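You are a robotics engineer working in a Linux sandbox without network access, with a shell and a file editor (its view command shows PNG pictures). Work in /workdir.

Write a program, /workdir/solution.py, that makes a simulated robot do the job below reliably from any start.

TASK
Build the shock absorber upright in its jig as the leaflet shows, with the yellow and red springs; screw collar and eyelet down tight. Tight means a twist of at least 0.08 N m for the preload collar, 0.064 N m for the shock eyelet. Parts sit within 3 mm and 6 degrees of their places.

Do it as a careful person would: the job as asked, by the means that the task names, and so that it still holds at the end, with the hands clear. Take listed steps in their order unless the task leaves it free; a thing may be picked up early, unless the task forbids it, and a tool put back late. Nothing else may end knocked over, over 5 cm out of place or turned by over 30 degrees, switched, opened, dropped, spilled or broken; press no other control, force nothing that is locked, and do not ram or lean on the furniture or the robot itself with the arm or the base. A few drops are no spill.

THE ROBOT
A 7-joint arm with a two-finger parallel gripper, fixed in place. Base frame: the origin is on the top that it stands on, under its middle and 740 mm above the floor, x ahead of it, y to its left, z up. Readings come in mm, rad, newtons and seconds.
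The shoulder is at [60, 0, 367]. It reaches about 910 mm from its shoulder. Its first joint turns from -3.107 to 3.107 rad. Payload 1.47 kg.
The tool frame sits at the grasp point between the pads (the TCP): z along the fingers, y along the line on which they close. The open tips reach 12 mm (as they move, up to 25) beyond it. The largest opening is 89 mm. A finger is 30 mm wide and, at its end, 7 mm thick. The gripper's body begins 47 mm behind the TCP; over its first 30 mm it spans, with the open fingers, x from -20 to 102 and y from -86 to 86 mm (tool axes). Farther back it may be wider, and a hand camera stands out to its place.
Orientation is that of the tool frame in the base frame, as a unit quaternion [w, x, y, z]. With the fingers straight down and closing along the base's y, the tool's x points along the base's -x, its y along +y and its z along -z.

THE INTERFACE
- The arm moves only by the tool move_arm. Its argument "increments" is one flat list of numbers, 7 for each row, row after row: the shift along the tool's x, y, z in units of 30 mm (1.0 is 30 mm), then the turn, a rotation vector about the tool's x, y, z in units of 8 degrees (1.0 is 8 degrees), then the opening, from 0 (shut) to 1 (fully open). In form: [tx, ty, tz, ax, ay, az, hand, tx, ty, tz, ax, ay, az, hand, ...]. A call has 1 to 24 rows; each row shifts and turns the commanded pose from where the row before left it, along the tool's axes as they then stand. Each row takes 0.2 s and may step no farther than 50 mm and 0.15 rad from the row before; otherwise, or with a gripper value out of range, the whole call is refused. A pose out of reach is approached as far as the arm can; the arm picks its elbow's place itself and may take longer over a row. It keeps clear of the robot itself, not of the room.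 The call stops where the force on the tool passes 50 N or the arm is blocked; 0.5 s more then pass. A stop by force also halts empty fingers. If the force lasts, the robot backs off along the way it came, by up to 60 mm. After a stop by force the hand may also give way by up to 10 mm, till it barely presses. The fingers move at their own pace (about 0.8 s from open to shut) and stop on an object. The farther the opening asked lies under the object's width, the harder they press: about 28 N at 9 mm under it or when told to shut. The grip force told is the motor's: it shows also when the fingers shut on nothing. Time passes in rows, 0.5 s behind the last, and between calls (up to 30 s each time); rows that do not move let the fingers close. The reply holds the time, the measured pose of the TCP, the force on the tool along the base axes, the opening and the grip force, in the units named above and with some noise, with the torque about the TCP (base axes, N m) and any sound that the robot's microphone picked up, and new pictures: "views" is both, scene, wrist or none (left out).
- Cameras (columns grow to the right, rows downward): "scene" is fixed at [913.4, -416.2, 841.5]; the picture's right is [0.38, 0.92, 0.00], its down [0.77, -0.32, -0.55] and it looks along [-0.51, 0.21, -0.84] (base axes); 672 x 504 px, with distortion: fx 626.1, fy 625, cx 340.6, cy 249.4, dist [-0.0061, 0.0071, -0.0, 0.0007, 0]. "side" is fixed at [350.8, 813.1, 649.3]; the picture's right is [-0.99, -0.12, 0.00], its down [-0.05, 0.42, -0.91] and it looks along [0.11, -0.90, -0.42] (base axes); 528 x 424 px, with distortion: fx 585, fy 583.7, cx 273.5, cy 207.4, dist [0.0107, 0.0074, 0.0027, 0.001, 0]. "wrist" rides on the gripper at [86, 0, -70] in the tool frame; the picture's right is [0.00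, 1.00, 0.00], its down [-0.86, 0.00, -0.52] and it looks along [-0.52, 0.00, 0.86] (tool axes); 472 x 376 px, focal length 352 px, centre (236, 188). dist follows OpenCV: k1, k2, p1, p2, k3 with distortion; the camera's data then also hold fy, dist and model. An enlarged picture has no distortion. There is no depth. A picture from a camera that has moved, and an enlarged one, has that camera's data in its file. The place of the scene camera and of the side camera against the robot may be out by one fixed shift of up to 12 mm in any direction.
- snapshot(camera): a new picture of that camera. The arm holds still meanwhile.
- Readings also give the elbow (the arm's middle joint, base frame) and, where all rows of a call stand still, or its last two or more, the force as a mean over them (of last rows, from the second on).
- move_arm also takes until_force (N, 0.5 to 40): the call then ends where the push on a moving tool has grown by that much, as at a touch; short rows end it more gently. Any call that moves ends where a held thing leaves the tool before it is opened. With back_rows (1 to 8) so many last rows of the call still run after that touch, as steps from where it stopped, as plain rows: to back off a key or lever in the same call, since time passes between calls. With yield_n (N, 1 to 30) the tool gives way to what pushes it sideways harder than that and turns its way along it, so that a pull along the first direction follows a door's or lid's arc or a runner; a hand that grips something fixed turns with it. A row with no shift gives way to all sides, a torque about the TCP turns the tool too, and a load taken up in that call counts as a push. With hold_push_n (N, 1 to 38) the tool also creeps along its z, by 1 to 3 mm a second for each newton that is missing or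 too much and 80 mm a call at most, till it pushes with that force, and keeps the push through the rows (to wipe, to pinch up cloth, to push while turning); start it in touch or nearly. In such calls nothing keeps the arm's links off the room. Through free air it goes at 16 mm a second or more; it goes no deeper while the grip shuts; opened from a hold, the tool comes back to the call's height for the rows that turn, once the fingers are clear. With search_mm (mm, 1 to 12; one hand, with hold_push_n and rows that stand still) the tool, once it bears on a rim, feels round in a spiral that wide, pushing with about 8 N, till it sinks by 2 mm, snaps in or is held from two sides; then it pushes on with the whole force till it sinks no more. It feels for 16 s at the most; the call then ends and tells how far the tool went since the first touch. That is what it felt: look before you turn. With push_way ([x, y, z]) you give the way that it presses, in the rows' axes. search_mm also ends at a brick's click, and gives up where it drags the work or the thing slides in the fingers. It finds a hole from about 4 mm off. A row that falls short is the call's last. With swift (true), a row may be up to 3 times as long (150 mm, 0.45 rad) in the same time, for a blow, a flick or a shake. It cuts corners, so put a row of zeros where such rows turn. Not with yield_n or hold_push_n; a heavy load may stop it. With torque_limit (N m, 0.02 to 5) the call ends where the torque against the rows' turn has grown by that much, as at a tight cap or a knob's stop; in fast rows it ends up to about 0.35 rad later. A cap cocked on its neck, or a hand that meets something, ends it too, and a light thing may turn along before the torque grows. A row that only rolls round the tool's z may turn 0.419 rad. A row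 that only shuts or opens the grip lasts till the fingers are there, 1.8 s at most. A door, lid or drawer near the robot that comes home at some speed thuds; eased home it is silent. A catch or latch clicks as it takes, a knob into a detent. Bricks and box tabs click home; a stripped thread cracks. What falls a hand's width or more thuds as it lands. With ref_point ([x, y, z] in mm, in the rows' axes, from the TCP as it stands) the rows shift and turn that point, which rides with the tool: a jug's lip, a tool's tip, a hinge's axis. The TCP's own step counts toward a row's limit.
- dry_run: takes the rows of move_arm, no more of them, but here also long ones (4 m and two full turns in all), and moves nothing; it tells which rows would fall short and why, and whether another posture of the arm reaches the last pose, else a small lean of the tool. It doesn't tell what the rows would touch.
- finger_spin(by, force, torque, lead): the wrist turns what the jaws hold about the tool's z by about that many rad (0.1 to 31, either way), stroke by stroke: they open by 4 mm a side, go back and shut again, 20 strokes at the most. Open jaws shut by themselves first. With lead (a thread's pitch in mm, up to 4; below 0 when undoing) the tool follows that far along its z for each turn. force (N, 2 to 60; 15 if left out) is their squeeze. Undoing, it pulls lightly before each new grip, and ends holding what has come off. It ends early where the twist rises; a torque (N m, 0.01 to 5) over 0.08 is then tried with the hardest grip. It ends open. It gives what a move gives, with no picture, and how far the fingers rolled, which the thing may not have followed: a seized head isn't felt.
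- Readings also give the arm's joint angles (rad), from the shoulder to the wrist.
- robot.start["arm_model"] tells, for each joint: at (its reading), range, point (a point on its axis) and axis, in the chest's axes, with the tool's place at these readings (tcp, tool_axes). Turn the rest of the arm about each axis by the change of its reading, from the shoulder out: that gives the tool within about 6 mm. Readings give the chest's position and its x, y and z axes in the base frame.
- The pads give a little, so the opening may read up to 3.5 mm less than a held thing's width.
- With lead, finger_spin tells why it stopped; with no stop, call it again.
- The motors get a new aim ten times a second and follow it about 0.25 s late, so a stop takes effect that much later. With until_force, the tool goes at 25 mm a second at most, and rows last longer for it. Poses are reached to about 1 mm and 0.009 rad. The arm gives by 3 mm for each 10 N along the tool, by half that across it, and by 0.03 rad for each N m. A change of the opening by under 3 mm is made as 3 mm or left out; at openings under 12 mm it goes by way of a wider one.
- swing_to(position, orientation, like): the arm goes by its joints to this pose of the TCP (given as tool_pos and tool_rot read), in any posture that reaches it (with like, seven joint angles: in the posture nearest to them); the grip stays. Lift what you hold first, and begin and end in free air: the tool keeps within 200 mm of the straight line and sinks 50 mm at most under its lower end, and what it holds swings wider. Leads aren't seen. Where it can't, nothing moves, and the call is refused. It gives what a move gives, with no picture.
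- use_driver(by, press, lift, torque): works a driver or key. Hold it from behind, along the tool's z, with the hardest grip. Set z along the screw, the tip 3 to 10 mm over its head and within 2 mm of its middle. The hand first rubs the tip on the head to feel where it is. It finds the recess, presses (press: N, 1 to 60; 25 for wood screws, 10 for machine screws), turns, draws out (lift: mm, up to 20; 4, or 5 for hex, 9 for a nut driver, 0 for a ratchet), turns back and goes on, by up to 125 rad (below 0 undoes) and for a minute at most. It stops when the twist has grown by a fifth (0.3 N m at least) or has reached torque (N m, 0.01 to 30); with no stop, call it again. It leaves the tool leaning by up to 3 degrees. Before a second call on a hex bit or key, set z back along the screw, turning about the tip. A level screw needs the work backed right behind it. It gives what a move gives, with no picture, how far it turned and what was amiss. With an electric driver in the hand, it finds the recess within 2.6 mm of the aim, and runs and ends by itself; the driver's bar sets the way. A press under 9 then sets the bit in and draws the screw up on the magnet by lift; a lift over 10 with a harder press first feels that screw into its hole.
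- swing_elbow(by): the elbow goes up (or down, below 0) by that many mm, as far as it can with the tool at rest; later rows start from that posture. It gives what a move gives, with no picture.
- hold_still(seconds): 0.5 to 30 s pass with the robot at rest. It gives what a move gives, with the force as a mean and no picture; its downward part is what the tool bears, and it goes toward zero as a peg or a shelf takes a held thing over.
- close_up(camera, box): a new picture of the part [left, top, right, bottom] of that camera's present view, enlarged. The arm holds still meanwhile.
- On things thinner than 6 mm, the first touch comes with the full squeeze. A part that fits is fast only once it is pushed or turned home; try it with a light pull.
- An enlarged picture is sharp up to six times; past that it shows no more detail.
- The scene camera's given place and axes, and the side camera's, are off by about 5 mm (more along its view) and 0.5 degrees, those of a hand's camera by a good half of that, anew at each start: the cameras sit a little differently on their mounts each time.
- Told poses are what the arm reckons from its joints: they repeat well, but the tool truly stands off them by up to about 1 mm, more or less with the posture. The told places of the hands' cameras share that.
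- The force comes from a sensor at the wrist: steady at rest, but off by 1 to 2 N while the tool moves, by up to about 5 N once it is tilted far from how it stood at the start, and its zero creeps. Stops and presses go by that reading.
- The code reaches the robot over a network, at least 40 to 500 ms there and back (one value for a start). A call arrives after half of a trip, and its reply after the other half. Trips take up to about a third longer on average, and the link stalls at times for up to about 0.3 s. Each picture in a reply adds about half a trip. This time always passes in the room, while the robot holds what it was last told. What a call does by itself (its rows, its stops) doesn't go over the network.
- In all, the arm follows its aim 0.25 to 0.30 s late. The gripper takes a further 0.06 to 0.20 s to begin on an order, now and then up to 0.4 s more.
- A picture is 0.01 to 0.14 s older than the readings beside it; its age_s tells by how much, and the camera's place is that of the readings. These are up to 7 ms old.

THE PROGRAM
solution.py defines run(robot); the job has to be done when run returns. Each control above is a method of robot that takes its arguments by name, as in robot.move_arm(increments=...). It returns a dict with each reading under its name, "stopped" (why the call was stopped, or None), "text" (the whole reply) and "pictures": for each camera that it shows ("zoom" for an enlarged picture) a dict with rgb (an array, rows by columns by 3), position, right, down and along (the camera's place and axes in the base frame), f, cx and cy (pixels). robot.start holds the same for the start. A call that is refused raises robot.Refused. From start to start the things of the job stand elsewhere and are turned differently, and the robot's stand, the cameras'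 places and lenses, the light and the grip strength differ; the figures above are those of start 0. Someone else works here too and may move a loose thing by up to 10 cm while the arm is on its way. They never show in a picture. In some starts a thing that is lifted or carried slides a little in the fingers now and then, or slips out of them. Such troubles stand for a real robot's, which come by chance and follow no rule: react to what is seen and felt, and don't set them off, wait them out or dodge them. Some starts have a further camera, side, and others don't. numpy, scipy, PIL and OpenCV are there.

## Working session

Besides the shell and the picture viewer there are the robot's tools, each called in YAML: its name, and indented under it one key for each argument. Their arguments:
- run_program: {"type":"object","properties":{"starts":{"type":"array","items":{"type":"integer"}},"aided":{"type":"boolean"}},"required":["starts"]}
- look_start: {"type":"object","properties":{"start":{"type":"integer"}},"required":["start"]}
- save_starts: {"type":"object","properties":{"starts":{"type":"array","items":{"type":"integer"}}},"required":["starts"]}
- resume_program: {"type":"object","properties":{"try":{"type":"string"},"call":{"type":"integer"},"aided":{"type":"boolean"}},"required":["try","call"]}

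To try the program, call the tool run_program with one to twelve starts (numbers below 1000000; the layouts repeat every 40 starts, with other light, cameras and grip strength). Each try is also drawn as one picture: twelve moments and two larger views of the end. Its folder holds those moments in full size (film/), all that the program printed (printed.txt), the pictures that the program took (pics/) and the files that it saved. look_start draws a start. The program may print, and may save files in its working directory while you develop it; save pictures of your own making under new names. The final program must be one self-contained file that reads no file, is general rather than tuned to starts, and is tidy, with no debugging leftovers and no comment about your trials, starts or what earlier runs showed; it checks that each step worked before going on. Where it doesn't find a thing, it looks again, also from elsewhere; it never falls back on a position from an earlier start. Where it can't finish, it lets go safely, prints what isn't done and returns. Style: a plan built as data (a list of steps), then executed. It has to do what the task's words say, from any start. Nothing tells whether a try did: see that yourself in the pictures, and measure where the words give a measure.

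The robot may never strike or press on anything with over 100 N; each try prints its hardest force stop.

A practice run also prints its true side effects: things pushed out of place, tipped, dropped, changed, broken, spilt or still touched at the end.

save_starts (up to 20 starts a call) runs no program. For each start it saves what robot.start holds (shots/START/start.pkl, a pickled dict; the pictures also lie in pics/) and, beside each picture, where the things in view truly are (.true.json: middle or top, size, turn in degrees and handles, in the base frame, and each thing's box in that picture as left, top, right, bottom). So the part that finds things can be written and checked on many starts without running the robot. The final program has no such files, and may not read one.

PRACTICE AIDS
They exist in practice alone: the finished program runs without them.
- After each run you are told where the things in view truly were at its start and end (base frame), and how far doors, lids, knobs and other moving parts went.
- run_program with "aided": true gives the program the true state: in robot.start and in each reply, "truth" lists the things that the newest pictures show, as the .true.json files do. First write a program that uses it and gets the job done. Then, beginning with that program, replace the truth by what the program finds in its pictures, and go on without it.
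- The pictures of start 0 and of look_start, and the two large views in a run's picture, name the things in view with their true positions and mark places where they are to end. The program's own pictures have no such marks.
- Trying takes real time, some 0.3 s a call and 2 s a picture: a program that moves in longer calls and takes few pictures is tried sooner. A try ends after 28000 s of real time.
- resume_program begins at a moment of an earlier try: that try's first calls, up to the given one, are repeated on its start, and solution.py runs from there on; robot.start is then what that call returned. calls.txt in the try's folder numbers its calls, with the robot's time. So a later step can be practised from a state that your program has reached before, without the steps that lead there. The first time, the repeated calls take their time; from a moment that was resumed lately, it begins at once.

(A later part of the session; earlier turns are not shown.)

View /workdir/tmp/m0.png

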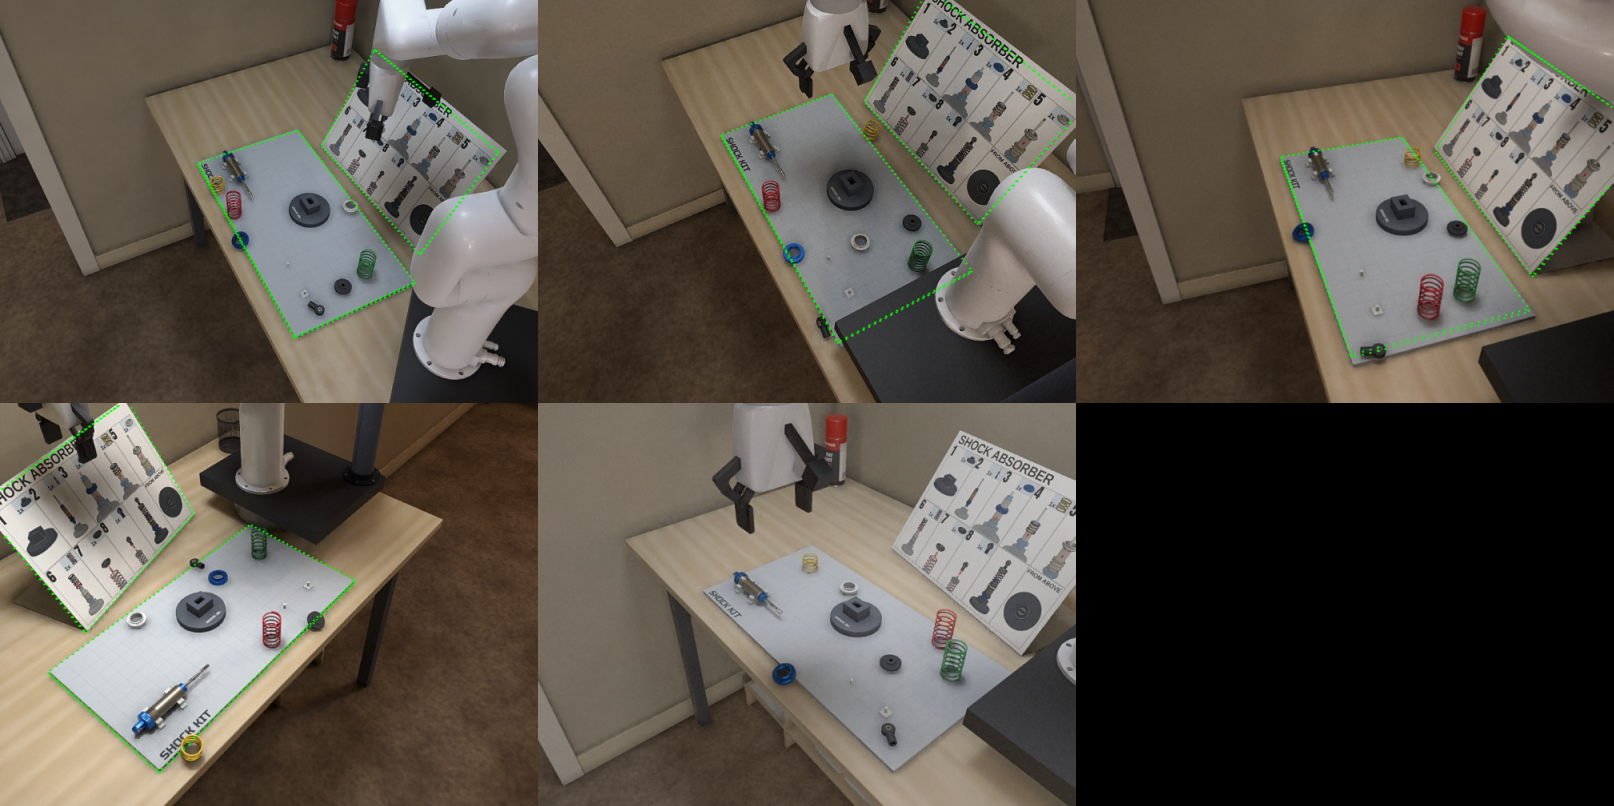

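```bash
cd /workdir; ls; wc -l src/*.py dev/*.py; cat build.py; cat src/10_geometry.py src/20_shapes.py src/25_models.py
```

```text
base.py
build.py
dev
lib.py
off.py
pics
runs
shots
show.sh
solution.py
src
start0
tmp
tools.py
   97 src/10_geometry.py
  176 src/20_shapes.py
   64 src/25_models.py
  222 src/30_vision.py
  145 src/35_search.py
   54 src/40_kinematics.py
   45 src/45_world.py
  210 src/50_arm.py
   29 dev/collect.py
   33 dev/hooks.py
 1075 total
import sys,glob
parts=sorted(glob.glob('src/*.py'))
txt=''.join(open(f).read() for f in parts)
open('lib.py','w').write(txt)
for extra in sys.argv[1:]: txt+='\n\n'+open(extra).read()
open('solution.py','w').write(txt.rstrip('\n')+'\n')
import functools
import itertools
from dataclasses import dataclass

import cv2
import numpy as np
from scipy import ndimage
from scipy.spatial import cKDTree
from scipy.spatial.transform import Rotation

# Units: millimetres, radians, newtons. A pose is a 4 x 4 matrix in the base frame.
X, Y, Z = np.eye(3)
DEG = np.pi / 180
BOARD_TOP = 8.0
FULL_OPENING = 89.0


class Trouble(Exception):
    """A step did not go as it should."""


# ---------------------------------------------------------------- geometry

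def norm(v):
    return np.linalg.norm(v, axis=-1)


def unit(v):
    v = np.asarray(v, float)
    return v / np.maximum(norm(v), 1e-12)[..., None]


def heading(angle):
    return np.stack([np.cos(angle), np.sin(angle), np.zeros_like(angle)], -1)


def wrap(angle, period=2 * np.pi):
    return (angle + period / 2) % period - period / 2


def pose(position=(0, 0, 0), rotation=np.eye(3)):
    out = np.eye(4)
    out[:3, :3], out[:3, 3] = rotation, position
    return out


def shift(v):
    return pose(v)


def turn(rotvec, about=(0, 0, 0)):
    rotation = cv2.Rodrigues(np.asarray(rotvec, float))[0]
    return pose(about - rotation @ about, rotation)


def frame(position, z, x=X):
    """The pose whose z axis is z and whose x axis is as near to x as can be."""
    z = unit(z)
    if norm(np.cross(z, x)) < 1e-6:
        x = np.roll(x, 1)
    y = unit(np.cross(z, x))
    return pose(position, np.column_stack([np.cross(y, z), y, z]))


def inverse(T):
    return pose(-T[:3, :3].T @ T[:3, 3], T[:3, :3].T)


def moved(T, points):
    return np.asarray(points, float) @ T[:3, :3].T + T[:3, 3]


def rotvec_of(T):
    return Rotation.from_matrix(T[..., :3, :3]).as_rotvec()


def angle_between(a, b):
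    return np.arccos(np.clip(np.sum(unit(a) * unit(b), -1), -1, 1))


def yaw_of(T):
    return np.arctan2(T[1, 0], T[0, 0])


def gap(A, B):
    """Distance and angle between two poses."""
    return norm(A[:3, 3] - B[:3, 3]), norm(rotvec_of(inverse(A) @ B))


def between(A, B, step, step_angle):
    """Evenly spaced poses on the straight way from A (left out) to B."""
    distance, angle = gap(A, B)
    count = int(max(1, np.ceil(distance / step), np.ceil(angle / step_angle)))
    rotvec = rotvec_of(inverse(A) @ B)
    return [shift((B - A)[:3, 3] * k / count) @ A @ turn(rotvec * k / count) for k in range(1, count + 1)]


# ---------------------------------------------------------------- solids

def slab_span(start, way, half):
    """Where rays enter and leave the layer |coordinate| < half."""
    way = np.where(np.abs(way) < 1e-9, 1e-9, way)
    return -start / way - half / np.abs(way), -start / way + half / np.abs(way)


def circle_span(start, way, radius):
    """Where rays enter and leave a cylinder round the z axis."""
    a = np.sum(way[:, :2] ** 2, 1) + 1e-12
    middle = -np.sum(start[:, :2] * way[:, :2], 1) / a
    square = middle ** 2 - (np.sum(start[:, :2] ** 2, 1) - radius ** 2) / a
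    half = np.sqrt(np.abs(square)) * np.sign(square)
    return middle - half, middle + half


def spread(low, high, spacing):
    return np.linspace(low, high, int(np.ceil((high - low) / spacing)) + 1)


def line_edges(a, b, spacing, weight=1.0):
    """Points, directions and weights along a straight edge."""
    a, b = np.asarray(a, float), np.asarray(b, float)
    count = int(np.ceil(norm(b - a) / spacing))
    points = a + (b - a) * ((np.arange(count) + 0.5) / count)[:, None]
    return points, np.tile(unit(b - a), (count, 1)), np.full(count, weight)


def loop_edges(corners, spacing):
    return joined(line_edges(a, b, spacing) for a, b in zip(corners, np.roll(corners, 1, 0)))


def rectangle(half_x, half_y, z):
    return np.array([[half_x, half_y, z], [-half_x, half_y, z], [-half_x, -half_y, z], [half_x, -half_y, z]])


def joined(pieces):
    return tuple(np.concatenate(column) for column in zip(*pieces))


class Box:
    def __init__(self, x, y, z, place=np.eye(4)):
        spans = np.sort(np.array([x, y, z], float), 1)
        self.half = (spans[:, 1] - spans[:, 0]) / 2
        self.place = place @ shift(spans.mean(1))

    def distance(self, points):
        out = np.abs(points) - self.half
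        return norm(np.maximum(out, 0)) + np.minimum(out.max(-1), 0)

    def blocks(self, start, way):
        enter, leave = slab_span(start, way, self.half - 0.2)
        return np.maximum(enter.max(1), 0) < np.minimum(leave.min(1), 1)

    def edges(self, eye, spacing):
        top, bottom = (rectangle(*self.half * [1, 1, side]) for side in (1, -1))
        return joined([loop_edges(top, spacing), loop_edges(bottom, spacing)]
                      + [line_edges(a, b, spacing) for a, b in zip(top, bottom)])

    def surface(self, spacing):
        grid = np.array(list(itertools.product(*(spread(-h, h, spacing) for h in self.half))))
        return grid[self.distance(grid) > -1e-6]


class Tube:
    """A cylinder along z with rounded rims and perhaps a bore."""

    def __init__(self, radius, z, bore=0.0, fillet=0.6, place=np.eye(4)):
        self.radius, self.bore, self.fillet = radius, bore, fillet
        self.half = np.array([radius, radius, abs(z[1] - z[0]) / 2])
        self.place = place @ shift([0, 0, np.mean(z)])

    def distance(self, points):
        out = np.stack([norm(points[..., :2]) - self.radius, np.abs(points[..., 2]) - self.half[2]], -1)
        return norm(np.maximum(out, 0)) + np.minimum(out.max(-1), 0)

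    def blocks(self, start, way):
        skin = 0.1 + 0.3 * self.fillet
        low, high = slab_span(start[:, 2], way[:, 2], self.half[2] - skin)
        enter, leave = circle_span(start, way, self.radius - skin)
        enter, leave = np.maximum(np.maximum(enter, low), 0), np.minimum(np.minimum(leave, high), 1)
        if not self.bore:
            return enter < leave
        hole = circle_span(start, way, self.bore + 0.1)
        return (enter < leave) & ~((hole[0] <= enter) & (leave <= hole[1]))

    def edges(self, eye, spacing):
        radius, height, fillet = self.radius, self.half[2], self.fillet
        pieces = []
        for up in (Z, -Z):
            out = self.spokes(radius, spacing)
            along = np.cross(Z, out)
            core = out * (radius - fillet) + up * (height - fillet)
            side = unit(np.cross(along, eye - core))
            side *= np.sign(np.sum(side * (out + up), 1))[:, None]
            outline = (np.sum(side * out, 1) >= 0) & (side @ up >= 0)
            rim = core + fillet * np.where(outline[:, None], side, unit(out + up))
            pieces.append((rim, along, np.where(outline, 1.0, 0.3 if fillet < 2 else 0.0)))
            if self.bore:
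                out = self.spokes(self.bore, spacing)
                pieces.append((out * self.bore + up * height, np.cross(Z, out), np.full(len(out), 0.7)))
        if norm(eye[:2]) > radius + 1:
            for side in (1, -1):
                out = radius * heading(np.arctan2(eye[1], eye[0]) + side * np.arccos(radius / norm(eye[:2])))
                foreshortening = np.sin(angle_between(eye, Z))
                pieces.append(line_edges(out - Z * (height - fillet), out + Z * (height - fillet),
                                         spacing / max(foreshortening, 0.2)))
        return joined(pieces)

    def surface(self, spacing):
        wall = self.spokes(self.radius, spacing) * self.radius
        return np.concatenate([wall + Z * z for z in spread(-self.half[2], self.half[2], spacing)])

    @staticmethod
    def spokes(radius, spacing):
        return heading(np.linspace(0, 2 * np.pi, max(12, int(2 * np.pi * radius / spacing)), endpoint=False))


def bar(a, b, wide, thick, across):
    """A box from point a to point b that is `thick` along the direction `across`."""
    way = np.subtract(b, a)
    return Box((-thick / 2, thick / 2), (-wide / 2, wide / 2), (0, norm(way)), frame(a, way, across))


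class Shape:
    """A rigid thing made of solids. Marks are edges drawn on it besides those of the solids."""

    def __init__(self, *solids, marks=None, spacing=1.6):
        self.solids, self.marks, self.spacing = solids, marks, spacing
        self.inward = [inverse(solid.place) for solid in solids]
        corners = np.concatenate([moved(solid.place, solid.half * list(itertools.product((1, -1), repeat=3)))
                                  for solid in solids])
        self.low, self.high = corners.min(0), corners.max(0)

    def distance(self, points):
        return np.min([solid.distance(moved(T, points)) for solid, T in zip(self.solids, self.inward)], 0)

    def hides(self, points, eye):
        hidden = np.zeros(len(points), bool)
        for solid, T in zip(self.solids, self.inward):
            start = moved(T, points)
            hidden |= solid.blocks(start, moved(T, eye) - start)
        return hidden

    def surface(self, spacing):
        return np.concatenate([moved(solid.place, solid.surface(spacing)) for solid in self.solids])

    def outline(self, eye):
        """Points, directions and weights of the edges that show from the eye."""
        pieces = [self.marks] if self.marks else []
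        for solid, T in zip(self.solids, self.inward):
            points, directions, weights = solid.edges(moved(T, eye), self.spacing)
            pieces.append((moved(solid.place, points), directions @ T[:3, :3], weights))
        points, directions, weights = joined(pieces)
        shown = (weights > 0) & ~self.hides(points, eye)
        return points[shown], directions[shown], weights[shown]


class Spring(Shape):
    """A right-handed coil with closed ends; as an obstacle it counts as its envelope."""
    WIRE = 1.5

    def __init__(self, length, coils, colour):
        super().__init__(Tube(18, (-length / 2, length / 2)))
        self.colour = colour
        turns = np.linspace(0, coils, int(coils * 72) + 1)
        end, rise = length / 2 - self.WIRE, 2.3
        height = np.interp(turns, [0, 0.9, coils - 0.9, coils], [-end, rise - end, end - rise, end])
        self.wire = 16.3 * heading(2 * np.pi * turns) + height[:, None] * Z
        self.wire_way = unit(np.gradient(self.wire, axis=0))

    def hides(self, points, eye):
        return np.zeros(len(points), bool)


# ---------------------------------------------------------------- the things of the job
# Each part has its origin in its middle and its z axis up as it stands in the finished shock.

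EYE = frame([0, 0, 8], Y)
SHAPES = {
    "jig": Shape(Tube(50, (-23, -6), fillet=3), Box((-20.4, 20.4), (-16.9, 16.9), (-8, 20)),
                 marks=loop_edges(rectangle(10, 6.5, 20), 1.2), spacing=2.5),
    "body": Shape(Tube(2.55, (20, 87)), Tube(8.7, (10, 25.5), fillet=1), Tube(11.9, (-60, 17.2), fillet=1.9),
                  Tube(15.4, (-67.2, -55.5), fillet=1.2), Box((-7.5, 7.5), (-4.2, 4.2), (-82, -62)),
                  Box((-3.5, 3.5), (-3.9, 3.9), (-88, -78)), spacing=2),
    "collar": Shape(Tube(14.25, (-6.2, 6.4), bore=12.5, fillet=0.4), Tube(20.6, (-6.5, 2.1), bore=13.3)),
    "yellow spring": Spring(35, 5, "yellow"),
    "coupler": Shape(Tube(14.15, (-6.8, 6.8), bore=12.5, fillet=0.4), Tube(18.9, (-3.5, 3.5), bore=13.3)),
    "red spring": Spring(70, 8, "red"),
    "green spring": Spring(70, 8, "green"),
    "cup": Shape(Tube(8.85, (-6.7, 6.6), bore=3.65, fillet=0.4), Tube(14, (-7, 0), bore=5),
                 Tube(18.9, (-2.3, 4), bore=6, fillet=0.8)),
    "eyelet": Shape(Tube(6.35, (-18.5, -1.5), bore=2.9), Tube(10.5, (-4.3, 4.3), fillet=0.4, place=EYE),
                    marks=joined(loop_edges(moved(EYE, Tube.spokes(4.8, 1.2) * 4.8 + Z * z), 2) for z in (4.9, -4.9)),
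                    spacing=1.2),
    "board": Shape(Box((-280, 280), (-150, 150), (0, BOARD_TOP)), spacing=12),
    "leaflet": Shape(Box((-210, 210), (0, 4), (0, 297), turn([-27 * DEG, 0, 0])), spacing=12),
    "fittings": Shape(*[Box((x - 6, x + 6), (-76 + side * 12.5, -76 + side * 21), (BOARD_TOP, 24))
                        for x in (-174, -223) for side in (1, -1)]),
    "table": Shape(Box((-2000, 2000), (-2000, 2000), (-200, 0))),
    "stand": Shape(Box((-137, 137), (-127, 227), (62, 107)), Tube(115, (0, 70), place=shift([0, 50, 0])),
                   Tube(68, (100, 430), place=shift([60, 0, 0])), Tube(40, (100, 1200), place=shift([-100, 175, 0]))),
}


def tip_reach(opening):
    """How far the fingertips stand out beyond the TCP."""
    return np.sqrt(55 ** 2 - (opening / 2 - 9) ** 2) - 29.4


@functools.lru_cache(64)
def fingers(opening):
    inner, tip = opening / 2, tip_reach(opening)
    solids = []
    for side in (1, -1):
        solids += [Box((-15.3, 15.3), (side * inner, side * (inner + 7)), (tip - 39, tip)),
                   Box((-9, 9), (side * (inner + 7), side * (inner + 13)), (tip - 42, tip - 7)),
                   Box((-14, 14), (side * (inner + 1), side * (inner + 17)), (tip - 56, tip - 39))]
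    return Shape(*solids)


@functools.lru_cache(64)
def hand_points(opening):
    """Points all over the hand (tool frame), each with the room that it needs."""
    links = []
    for side in (1, -1):
        knuckle = (0, side * (opening / 2 + 9), tip_reach(opening) - 47)
        elbow = (0, side * (46 + 0.39 * opening), np.interp(opening, [0, 45, 89], [-45, -52, -65]))
        links += [bar(knuckle, elbow, 16, 14, X), bar(elbow, (0, side * 40, -88), 16, 14, X),
                  bar(knuckle, (0, side * (14 + 0.27 * opening), -50), 13, 28, X)]
    housing = Shape(*links, Box((-24, 24), (-51, 51), (-85, -46)), Box((-30, 30), (-51, 51), (-125, -85)),
                    Box((-37, 37), (-47, 47), (-162, -125)), Tube(42, (-200, -160)),
                    Box((-56, -30), (-17, 17), (-122, -79)), bar((35, 0, -120), (84, 0, -94), 12, 12, Y),
                    bar((100.5, 0, -96), (86.5, 0, -69), 27, 34, Y))
    tips, rest = fingers(opening).surface(4.5), housing.surface(7)
    rest = rest[housing.distance(rest) > -1]
    return np.vstack([tips, rest]), np.r_[np.zeros(len(tips)), np.full(len(rest), 1.5)]
```

```bash
cd /workdir; cat src/30_vision.py src/35_search.py
```

```text
# ---------------------------------------------------------------- seeing

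def smooth(image, sigma):
    return cv2.GaussianBlur(image, (0, 0), sigma)


def sample(image, uv):
    """The image's values at the pixel places uv (... x 2); nought outside."""
    flat = np.clip(uv, -9, 9999).astype(np.float32).reshape(-1, uv.shape[-2], 2)
    values = cv2.remap(image, flat, None, cv2.INTER_LINEAR)
    return values.reshape(uv.shape[:-1] + image.shape[2:])


class Lens:
    """What has been learnt about a camera: its colour cast, and its error on the hand."""

    def __init__(self):
        self.gain = np.ones(3, np.float32)
        self.error = np.eye(4)


class View:
    """A picture with its camera. Tool and opening are given for the wrist camera."""

    def __init__(self, picture, lens, tool=None, opening=0):
        self.rgb, self.lens, self.tool, self.opening = np.asarray(picture["rgb"]), lens, tool, round(opening)
        self.told = pose(picture["position"], np.column_stack([picture[k] for k in ("right", "down", "along")]))
        self.focal = np.array([picture["f"], picture.get("fy") or picture["f"]], float)
        self.centre = np.array([picture["cx"], picture["cy"]], float) - 0.5
        self.size = np.array(self.rgb.shape[1::-1])
        self.masks = {}

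    @property
    def camera(self):
        return self.told if self.tool is None else self.tool @ self.lens.error @ inverse(self.tool) @ self.told

    @property
    def eye(self):
        return self.camera[:3, 3]

    def project(self, points):
        local = moved(inverse(self.camera), points)
        return self.centre + self.focal * local[..., :2] / np.maximum(local[..., 2:], 1e-3)

    def pixel(self, point):
        """Millimetres per pixel at a point."""
        return norm(point - self.eye) / self.focal[0]

    def sees(self, points, screens=()):
        """Which points lie in the picture and behind neither the fingers nor a screen (shape, pose)."""
        uv, eye = self.project(points), self.eye
        seen = np.all((uv > 2) & (uv < self.size - 3), 1)
        if self.tool is not None:
            screens = [(fingers(self.opening), self.tool), *screens]
        for shape, T in screens:
            seen[seen] = ~shape.hides(moved(inverse(T), points[seen]), moved(inverse(T), eye))
        return seen

    def image(self):
        return smooth(self.rgb.astype(np.float32) * self.lens.gain, 0.9)

    def edges(self):
        """Squared contrast times (cos, sin) of twice its direction, in units of a faint edge."""
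        level = smooth(self.image.mean(2), 4)[..., None] + 25
        gx, gy = (cv2.Sobel(self.image, cv2.CV_32F, *order) / level for order in ((1, 0), (0, 1)))
        field = np.dstack([np.sum(gx * gx - gy * gy, 2), np.sum(2 * gx * gy, 2)])
        return field / np.float32(max(0.15 ** 2, 6 * np.median(norm(field))))

    def paleness(self):
        """High on the grey board and the white leaflet, low on wood, walls and floor."""
        red, blue = self.image[..., 0], self.image[..., 2]
        return smooth((blue - red - 8) / (blue + red + 20), 1)

    def mask(self, colour):
        """How surely each pixel has this colour, from 0 to 1."""
        if colour not in self.masks:
            r, g, b = np.moveaxis(self.image, 2, 0)
            grey = (r + g + b) / 3
            if colour == "red":
                excess = (r - np.maximum(g, b)) / (r + 12) - 0.36
            elif colour == "green":
                excess = (g - np.maximum(r, b)) / (g + 12) - 0.14
            elif colour == "blue":
                excess = (b - r) / (b + 12) - 0.38
            elif colour == "yellow":
                excess = np.minimum((g - b) / (g + 8) - 0.52, 0.28 - np.abs(g / (r + 1) - 0.78))
            else:
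                around = cv2.morphologyEx(smooth(grey, 2), cv2.MORPH_CLOSE, np.ones((75, 75), np.uint8))
                excess = np.minimum(0.5 - grey / (around + 1), 0.4 - np.ptp(self.image, axis=2) / (grey + 20))
            self.masks[colour] = np.clip(0.5 + 5 * excess, 0, 1).astype(np.float32)
        return self.masks[colour]


def doubled_normal(direction):
    """(cos, sin) of twice the angle of the normal to an image direction."""
    x, y = np.moveaxis(unit(direction), -1, 0)
    return np.stack([y * y - x * x, -2 * x * y], -1)


def visible_outline(shape, T, view, screens):
    points, directions, weights = shape.outline(moved(inverse(T), view.eye))
    points, directions = moved(T, points), directions @ T[:3, :3].T
    seen = view.sees(points, screens)
    return points[seen], directions[seen], weights[seen]


def match_edges(shape, T, view, reach, screens):
    """Pairs the shape's edges with those of the picture.

    Gives points, the directions across their edges, the picture's offsets along these, weights,
    and the (found, expected) amount of edge."""
    points, directions, weights = visible_outline(shape, T, view, screens)
    if len(points) < 8:
        return None
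    across = unit(np.cross(directions, points - view.eye))
    pixel = view.pixel(points.mean(0))
    reach = max(reach, 0.9 * pixel)
    step = max(0.6 * pixel, reach / 14)
    offsets = step * np.arange(-np.ceil(2 * reach / step) - 1, np.ceil(2 * reach / step) + 2)
    uv = view.project(points)
    lines = uv[:, None] + offsets[:, None] * (view.project(points + across) - uv)[:, None]
    normal = doubled_normal(view.project(points + 0.5 * directions) - uv)
    strength = np.sqrt(np.maximum(np.sum(sample(view.edges, lines) * normal[:, None], 2), 0))
    before, here, after = strength[:, :-2], strength[:, 1:-1], strength[:, 2:]
    places = offsets[1:-1] + step * np.clip(0.5 * (after - before) / np.maximum(2 * here - before - after, 1e-6), -1, 1)
    merit = ((here > before) & (here >= after)) * here ** 2 / (here ** 2 + 1) * np.exp(-0.5 * (places / reach) ** 2)
    best = np.arange(len(points)), np.argmax(merit * here ** 0.3, 1)
    found = weights * merit[best]
    return points, across, places[best], found, (found.sum(), weights.sum())


def match_wire(spring, T, view, reach, screens):
    """As match_edges, for a spring: pairs its wire with the pixels of its colour, both ways."""
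    points, directions = moved(T, spring.wire), spring.wire_way @ T[:3, :3].T
    seen = view.sees(points, screens)
    rows, columns = np.nonzero(view.mask(spring.colour) > 0.5)
    if seen.sum() < 20 or len(rows) < 20:
        return None
    points, directions = points[seen], directions[seen]
    across = unit(np.cross(directions, points - view.eye))
    uv = view.project(points)
    stride = view.project(points + across) - uv
    pixels = np.column_stack([columns, rows])
    pixels = pixels[np.all((pixels > uv.min(0) - 8 * norm(stride).max()) & (pixels < uv.max(0) + 8 * norm(stride).max()), 1)]
    if len(pixels) < 20:
        return None
    pixels = pixels[np.random.default_rng(0).permutation(len(pixels))[:1500]]
    own = np.r_[cKDTree(uv).query(pixels)[1], np.arange(len(uv))]
    partner = np.vstack([pixels, pixels[cKDTree(pixels).query(uv)[1]]])
    offsets = np.sum((partner - uv[own]) * stride[own], 1) / norm(stride[own]) ** 2
    apart = norm(partner - uv[own]) / norm(stride[own])
    slack = np.r_[np.full(len(pixels), spring.WIRE + 0.5 * view.pixel(T[:3, 3])), np.full(len(uv), 0.6)]
    near = 1 / (1 + (np.maximum(apart - slack, 0) / max(reach, 0.4)) ** 2)
    share = np.r_[np.full(len(pixels), 0.4 * len(uv) / len(pixels)), np.full(len(uv), 0.2)]
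    covered = near[:len(pixels)].mean() * near[len(pixels):].mean()
    return points[own], across[own], offsets, share * near, (covered * len(uv), len(uv))


def match(shape, *arguments):
    return (match_wire if isinstance(shape, Spring) else match_edges)(shape, *arguments)


def agreement(shape, T, views, screens=(), reach=0.45):
    """The share of the shape's expected edges (or wire) that the views show where they should be."""
    matches = [match(shape, T, view, reach, screens) for view in views]
    found, expected = np.sum([(0, 1e-6)] + [m[4] for m in matches if m], 0)
    return found / expected


FREE = (30, 30, 30, 1, 1, 1)
ON_BOARD = (30, 30, 0.01, 1e-4, 1e-4, 1)


def fit(shape, guess, views, freedom=FREE, axes=np.eye(3), reaches=(3, 2, 1.2, 0.7, 0.45), screens=()):
    """Moves the shape from the guess till it fits the views. Gives (agreement, pose).

    Freedom tells how far it may be expected to shift along and turn about the given axes."""
    T = guess
    spring_back = np.diag(1 / np.square(freedom))
    for reach in np.repeat(reaches, 2):
        away = np.r_[(T - guess)[:3, 3] @ axes, rotvec_of(T @ inverse(guess)) @ axes]
        H, g = spring_back + np.diag([0.5, 0.5, 0.5, 150, 150, 150]), -spring_back @ away
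        for found in filter(None, (match(shape, T, view, reach, screens) for view in views)):
            points, across, offsets, weights, _ = found
            J = np.hstack([across @ axes, np.cross(points - T[:3, 3], across) @ axes])
            H, g = H + 4 * (J.T * weights) @ J, g + 4 * (J.T * weights) @ offsets
        step = np.linalg.solve(H, g)
        T = shift(axes @ step[:3]) @ turn(axes @ step[3:], T[:3, 3]) @ T
    return agreement(shape, T, views, screens), T


def best_fit(shape, guesses, views, **options):
    """Fits the more promising guesses roughly and the best of those fully."""
    if len(guesses) > 14:
        guesses = sorted(guesses, key=lambda T: -agreement(shape, T, views, options.get("screens", ()), 2.5))[:14]
    rough = sorted((fit(shape, guess, views, reaches=(4, 2), **options) for guess in guesses), key=lambda f: -f[0])
    return max((fit(shape, T, views, reaches=(2, 1.2, 0.7, 0.45), **options) for _, T in rough[:3]), key=lambda f: f[0])


def calibrate(lens, shape, T, views):
    """Finds the wrist camera's error on the hand from views of one thing that stands on the board."""
    spring_back = np.diag(1 / np.square([3, 3, 3, 0.006, 0.006, 0.006]))
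    for reach in np.repeat((4, 3, 2, 1.2, 0.7, 0.45), 3):
        H, g = np.eye(9) * 0.1, np.zeros(9)
        H[:6, :6] += spring_back
        g[:6] -= spring_back @ np.r_[lens.error[:3, 3], rotvec_of(lens.error)]
        for view in views:
            found = match(shape, T, view, reach, ())
            if found:
                points, across, offsets, weights, _ = found
                local, way = moved(inverse(view.tool), points), across @ view.tool[:3, :3]
                J = np.column_stack([-way, -np.cross(local, way), across[:, :2], np.cross(points - T[:3, 3], across)[:, 2]])
                H, g = H + (J.T * weights) @ J, g + (J.T * weights) @ offsets
        step = np.linalg.solve(H, g)
        lens.error = shift(step[:3]) @ turn(step[3:6]) @ lens.error
        T = shift([*step[6:8], 0]) @ turn(Z * step[8], T[:3, 3]) @ T
    return T


# ---------------------------------------------------------------- searching

COLOURS = {"jig": "dark", "body": "blue", "green spring": "green", "red spring": "red", "yellow spring": "yellow",
           "collar": "blue", "cup": "dark", "eyelet": "dark", "coupler": None}
JIG_HOME = shift([0, 35, BOARD_TOP + 20])
BODY_HOME = frame([-178, -76, 25.6], X, Z) @ turn(-7 * DEG * Z)


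def flat_poses(xs, ys, yaws):
    x, y, yaw = (values.ravel() for values in np.meshgrid(xs, ys, yaws))
    poses = np.tile(np.eye(4), (len(x), 1, 1))
    poses[:, :3, 0], poses[:, :3, 1] = heading(yaw), heading(yaw + np.pi / 2)
    poses[:, 0, 3], poses[:, 1, 3] = x, y
    return poses


def find_pale_sheet(corners, guesses, views, step):
    """The pose, near one of the guesses that lie `step` apart, where a pale rectangle stands out best."""
    border, along, _ = loop_edges(corners, 28)
    inward = unit(np.cross(np.cross(along, corners.mean(0) - border), along))

    def best(poses, band, count):
        score = np.zeros(len(poses))
        for view in views:
            for first in range(0, len(poses), 8000):
                T = poses[first:first + 8000]
                inner, outer = (view.project((border + side * band * inward) @ T[:, :3, :3].transpose(0, 2, 1)
                                             + T[:, None, :3, 3]) for side in (1, -1))
                shown = np.all((np.minimum(inner, outer) > 1) & (np.maximum(inner, outer) < view.size - 2), 2)
                contrast = sample(view.paleness, inner) - sample(view.paleness, outer)
                score[first:first + 8000] += np.sum(shown * np.tanh(contrast / 0.08), 1)
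        order = np.argsort(-score)[:count]
        return poses[order], score[order[0]] / len(border)

    while True:
        guesses, score = best(guesses, max(0.9 * step, 3), 12 if step > 5 else 2)
        if step < 1:
            return score, guesses[0]
        step /= 2
        steps = step * np.arange(-2, 3)
        guesses = (guesses[:, None] @ flat_poses(steps, steps, steps / 280)).reshape(-1, 4, 4)


def find_board(view):
    """The board's pose from a fixed camera's picture, or None. The jig tells which way round it lies."""
    guesses = flat_poses(np.arange(-700, 800, 26), np.arange(-750, 751, 26), np.arange(0, 180, 6) * DEG)
    guesses = guesses[view.sees(guesses[:, :3, 3]) & (np.abs(norm(guesses[:, :2, 3]) - 520) < 260)]
    score, T = find_pale_sheet(rectangle(280, 150, BOARD_TOP), guesses, [view], 26)
    disc = Tube.spokes(38, 10) * 38 - 6 * Z
    darkness = [sample(view.mask("dark"), view.project(moved(B @ JIG_HOME, disc))).mean() for B in (T, T @ turn(np.pi * Z))]
    if score < 0.45 or abs(darkness[0] - darkness[1]) < 0.2:
        return None
    return T if darkness[0] > darkness[1] else T @ turn(np.pi * Z)


def find_leaflet(board, views):
    sheet = SHAPES["leaflet"].solids[0]
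    corners = moved(sheet.place @ frame([0, -sheet.half[1], 0], Y), rectangle(*sheet.half[[0, 2]], 0))
    guesses = board @ flat_poses(np.arange(-180, 181, 15), np.arange(165, 270, 15), np.arange(-21, 22, 3.5) * DEG)
    return find_pale_sheet(corners, guesses, views, 15)


def ring_response(view, uv):
    """How much the picture, laid flat on a grid of 2 mm cells, looks like a ring of the coupler's size."""
    grey = np.log(sample(view.image, uv).mean(2) + 25)
    gradient = cv2.Sobel(grey, cv2.CV_32F, 1, 0) + 1j * cv2.Sobel(grey, cv2.CV_32F, 0, 1)
    field = gradient ** 2 / (np.abs(gradient) ** 2 + 0.25 ** 2)
    place = np.add.outer(1j * np.arange(-24, 25, 2), np.arange(-24, 25, 2)) + 1e-6
    ring = sum(np.exp(-0.5 * ((np.abs(place) - radius) / 1.8) ** 2) for radius in (12.5, 18.5))
    kernel = ring / ring.sum() * (place / np.abs(place)) ** 2
    return cv2.filter2D(field.real, -1, kernel.real) + cv2.filter2D(field.imag, -1, kernel.imag)


def candidates(name, views, board, others):
    """Places on and round the board where the views suggest that a part lies, the likeliest first."""
    heights = {"jig": (22,), "red spring": (22, 43), "green spring": (22, 43), "yellow spring": (23,)}.get(name, (14,))
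    size = {"jig": 30, "eyelet": 7, "body": 7}.get(name, 11) / 2
    x, y = np.meshgrid(np.arange(-480, 481, 2.0), np.arange(-260, 331, 2.0))
    found = []
    for height in heights:
        points = moved(board, np.dstack([x, y, np.full_like(x, height)]))
        total, count = np.zeros(x.shape), np.zeros(x.shape)
        for view in views:
            uv = view.project(points)
            seen = view.sees(points[::4, ::4].reshape(-1, 3)).reshape(points[::4, ::4].shape[:2])
            seen = cv2.resize(seen.astype(np.float32), x.shape[::-1])
            if COLOURS[name] is None:
                evidence = ring_response(view, uv)
            else:
                flat = sample(view.mask(COLOURS[name]), uv)
                evidence = smooth(flat, size) - (smooth(flat, 2.5 * size) if COLOURS[name] == "dark" else 0)
            total, count = total + seen * evidence, count + seen
        evidence = total / (count + 0.3)
        peaks = (evidence == ndimage.maximum_filter(evidence, 15)) & (evidence > 0.1)
        found += zip(evidence[peaks], points[peaks])
    found.sort(key=lambda item: -item[0])
    return [point for _, point in found
            if all(shape.distance(moved(inverse(T), point)) > 4 for shape, T in others)][:5]


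def guesses_at(name, point):
    """The ways in which a part may rest with its middle (the body: its cap) at about this point."""
    def leaning(lean, count, span=2 * np.pi):
        return [np.sin(lean * DEG) * heading(a) + np.cos(lean * DEG) * Z for a in np.arange(count) * span / count]

    if name == "jig":
        return [frame([*point[:2], BOARD_TOP + 20], Z, way) for way in leaning(90, 12, np.pi)]
    if name == "body":
        return [frame(point + [0, 0, 9], way, Z) @ shift(62 * Z) for way in leaning(92, 90)]
    if name == "eyelet":
        return [frame(point, way, np.cross(Z, way)) @ shift(-2 * Z) for way in leaning(92, 14)]
    if isinstance(SHAPES[name], Spring):
        axes = [Z, *leaning(20, 6), *leaning(55, 10), *leaning(90, 8, np.pi)]
        return [frame(point, axis, [0.3, 0.5, 0.8]) @ turn(phase * Z) for axis in axes for phase in (0, 2.1, 4.2)]
    axes = [Z, *leaning(25, 6)]
    return [frame(point, axis) for axis in axes + ([] if name == "coupler" else [-axis for axis in axes])]


def has_its_colour(name, T, views):
    if name == "body" or isinstance(SHAPES[name], Spring):
        return True
    points = moved(T, 0.85 * SHAPES[name].surface(4))

    def share(colour):
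        values = [sample(view.mask(colour), view.project(points[seen])) for view in views
                  for seen in [view.sees(points)] if seen.any()]
        return np.concatenate(values).mean() if values else 0.0

    if COLOURS[name]:
        return share(COLOURS[name]) > 0.4 and (name == "collar" or share("blue") < 0.3)
    return all(share(colour) < 0.35 for colour in ("dark", "blue", "yellow", "red", "green"))


def recognise(name, guesses, views, screens=()):
    """The best (agreement, pose) for a part near the guesses; the agreement is nought for the wrong colour."""
    point = guesses[0][None, :3, 3]
    views = sorted((view for view in views if view.sees(point, screens)[0]),
                   key=lambda view: norm(view.project(point)[0] - view.centre))[:3]
    if not views:
        return 0.0, guesses[0]
    freedom = ON_BOARD if name == "jig" else FREE if len(views) > 1 else (30, 30, 1.5, 1, 1, 1)
    score, T = best_fit(SHAPES[name], guesses, views, freedom=freedom, screens=screens)
    return score * (has_its_colour(name, T, views) and -3 < T[2, 3] < 75), T
```

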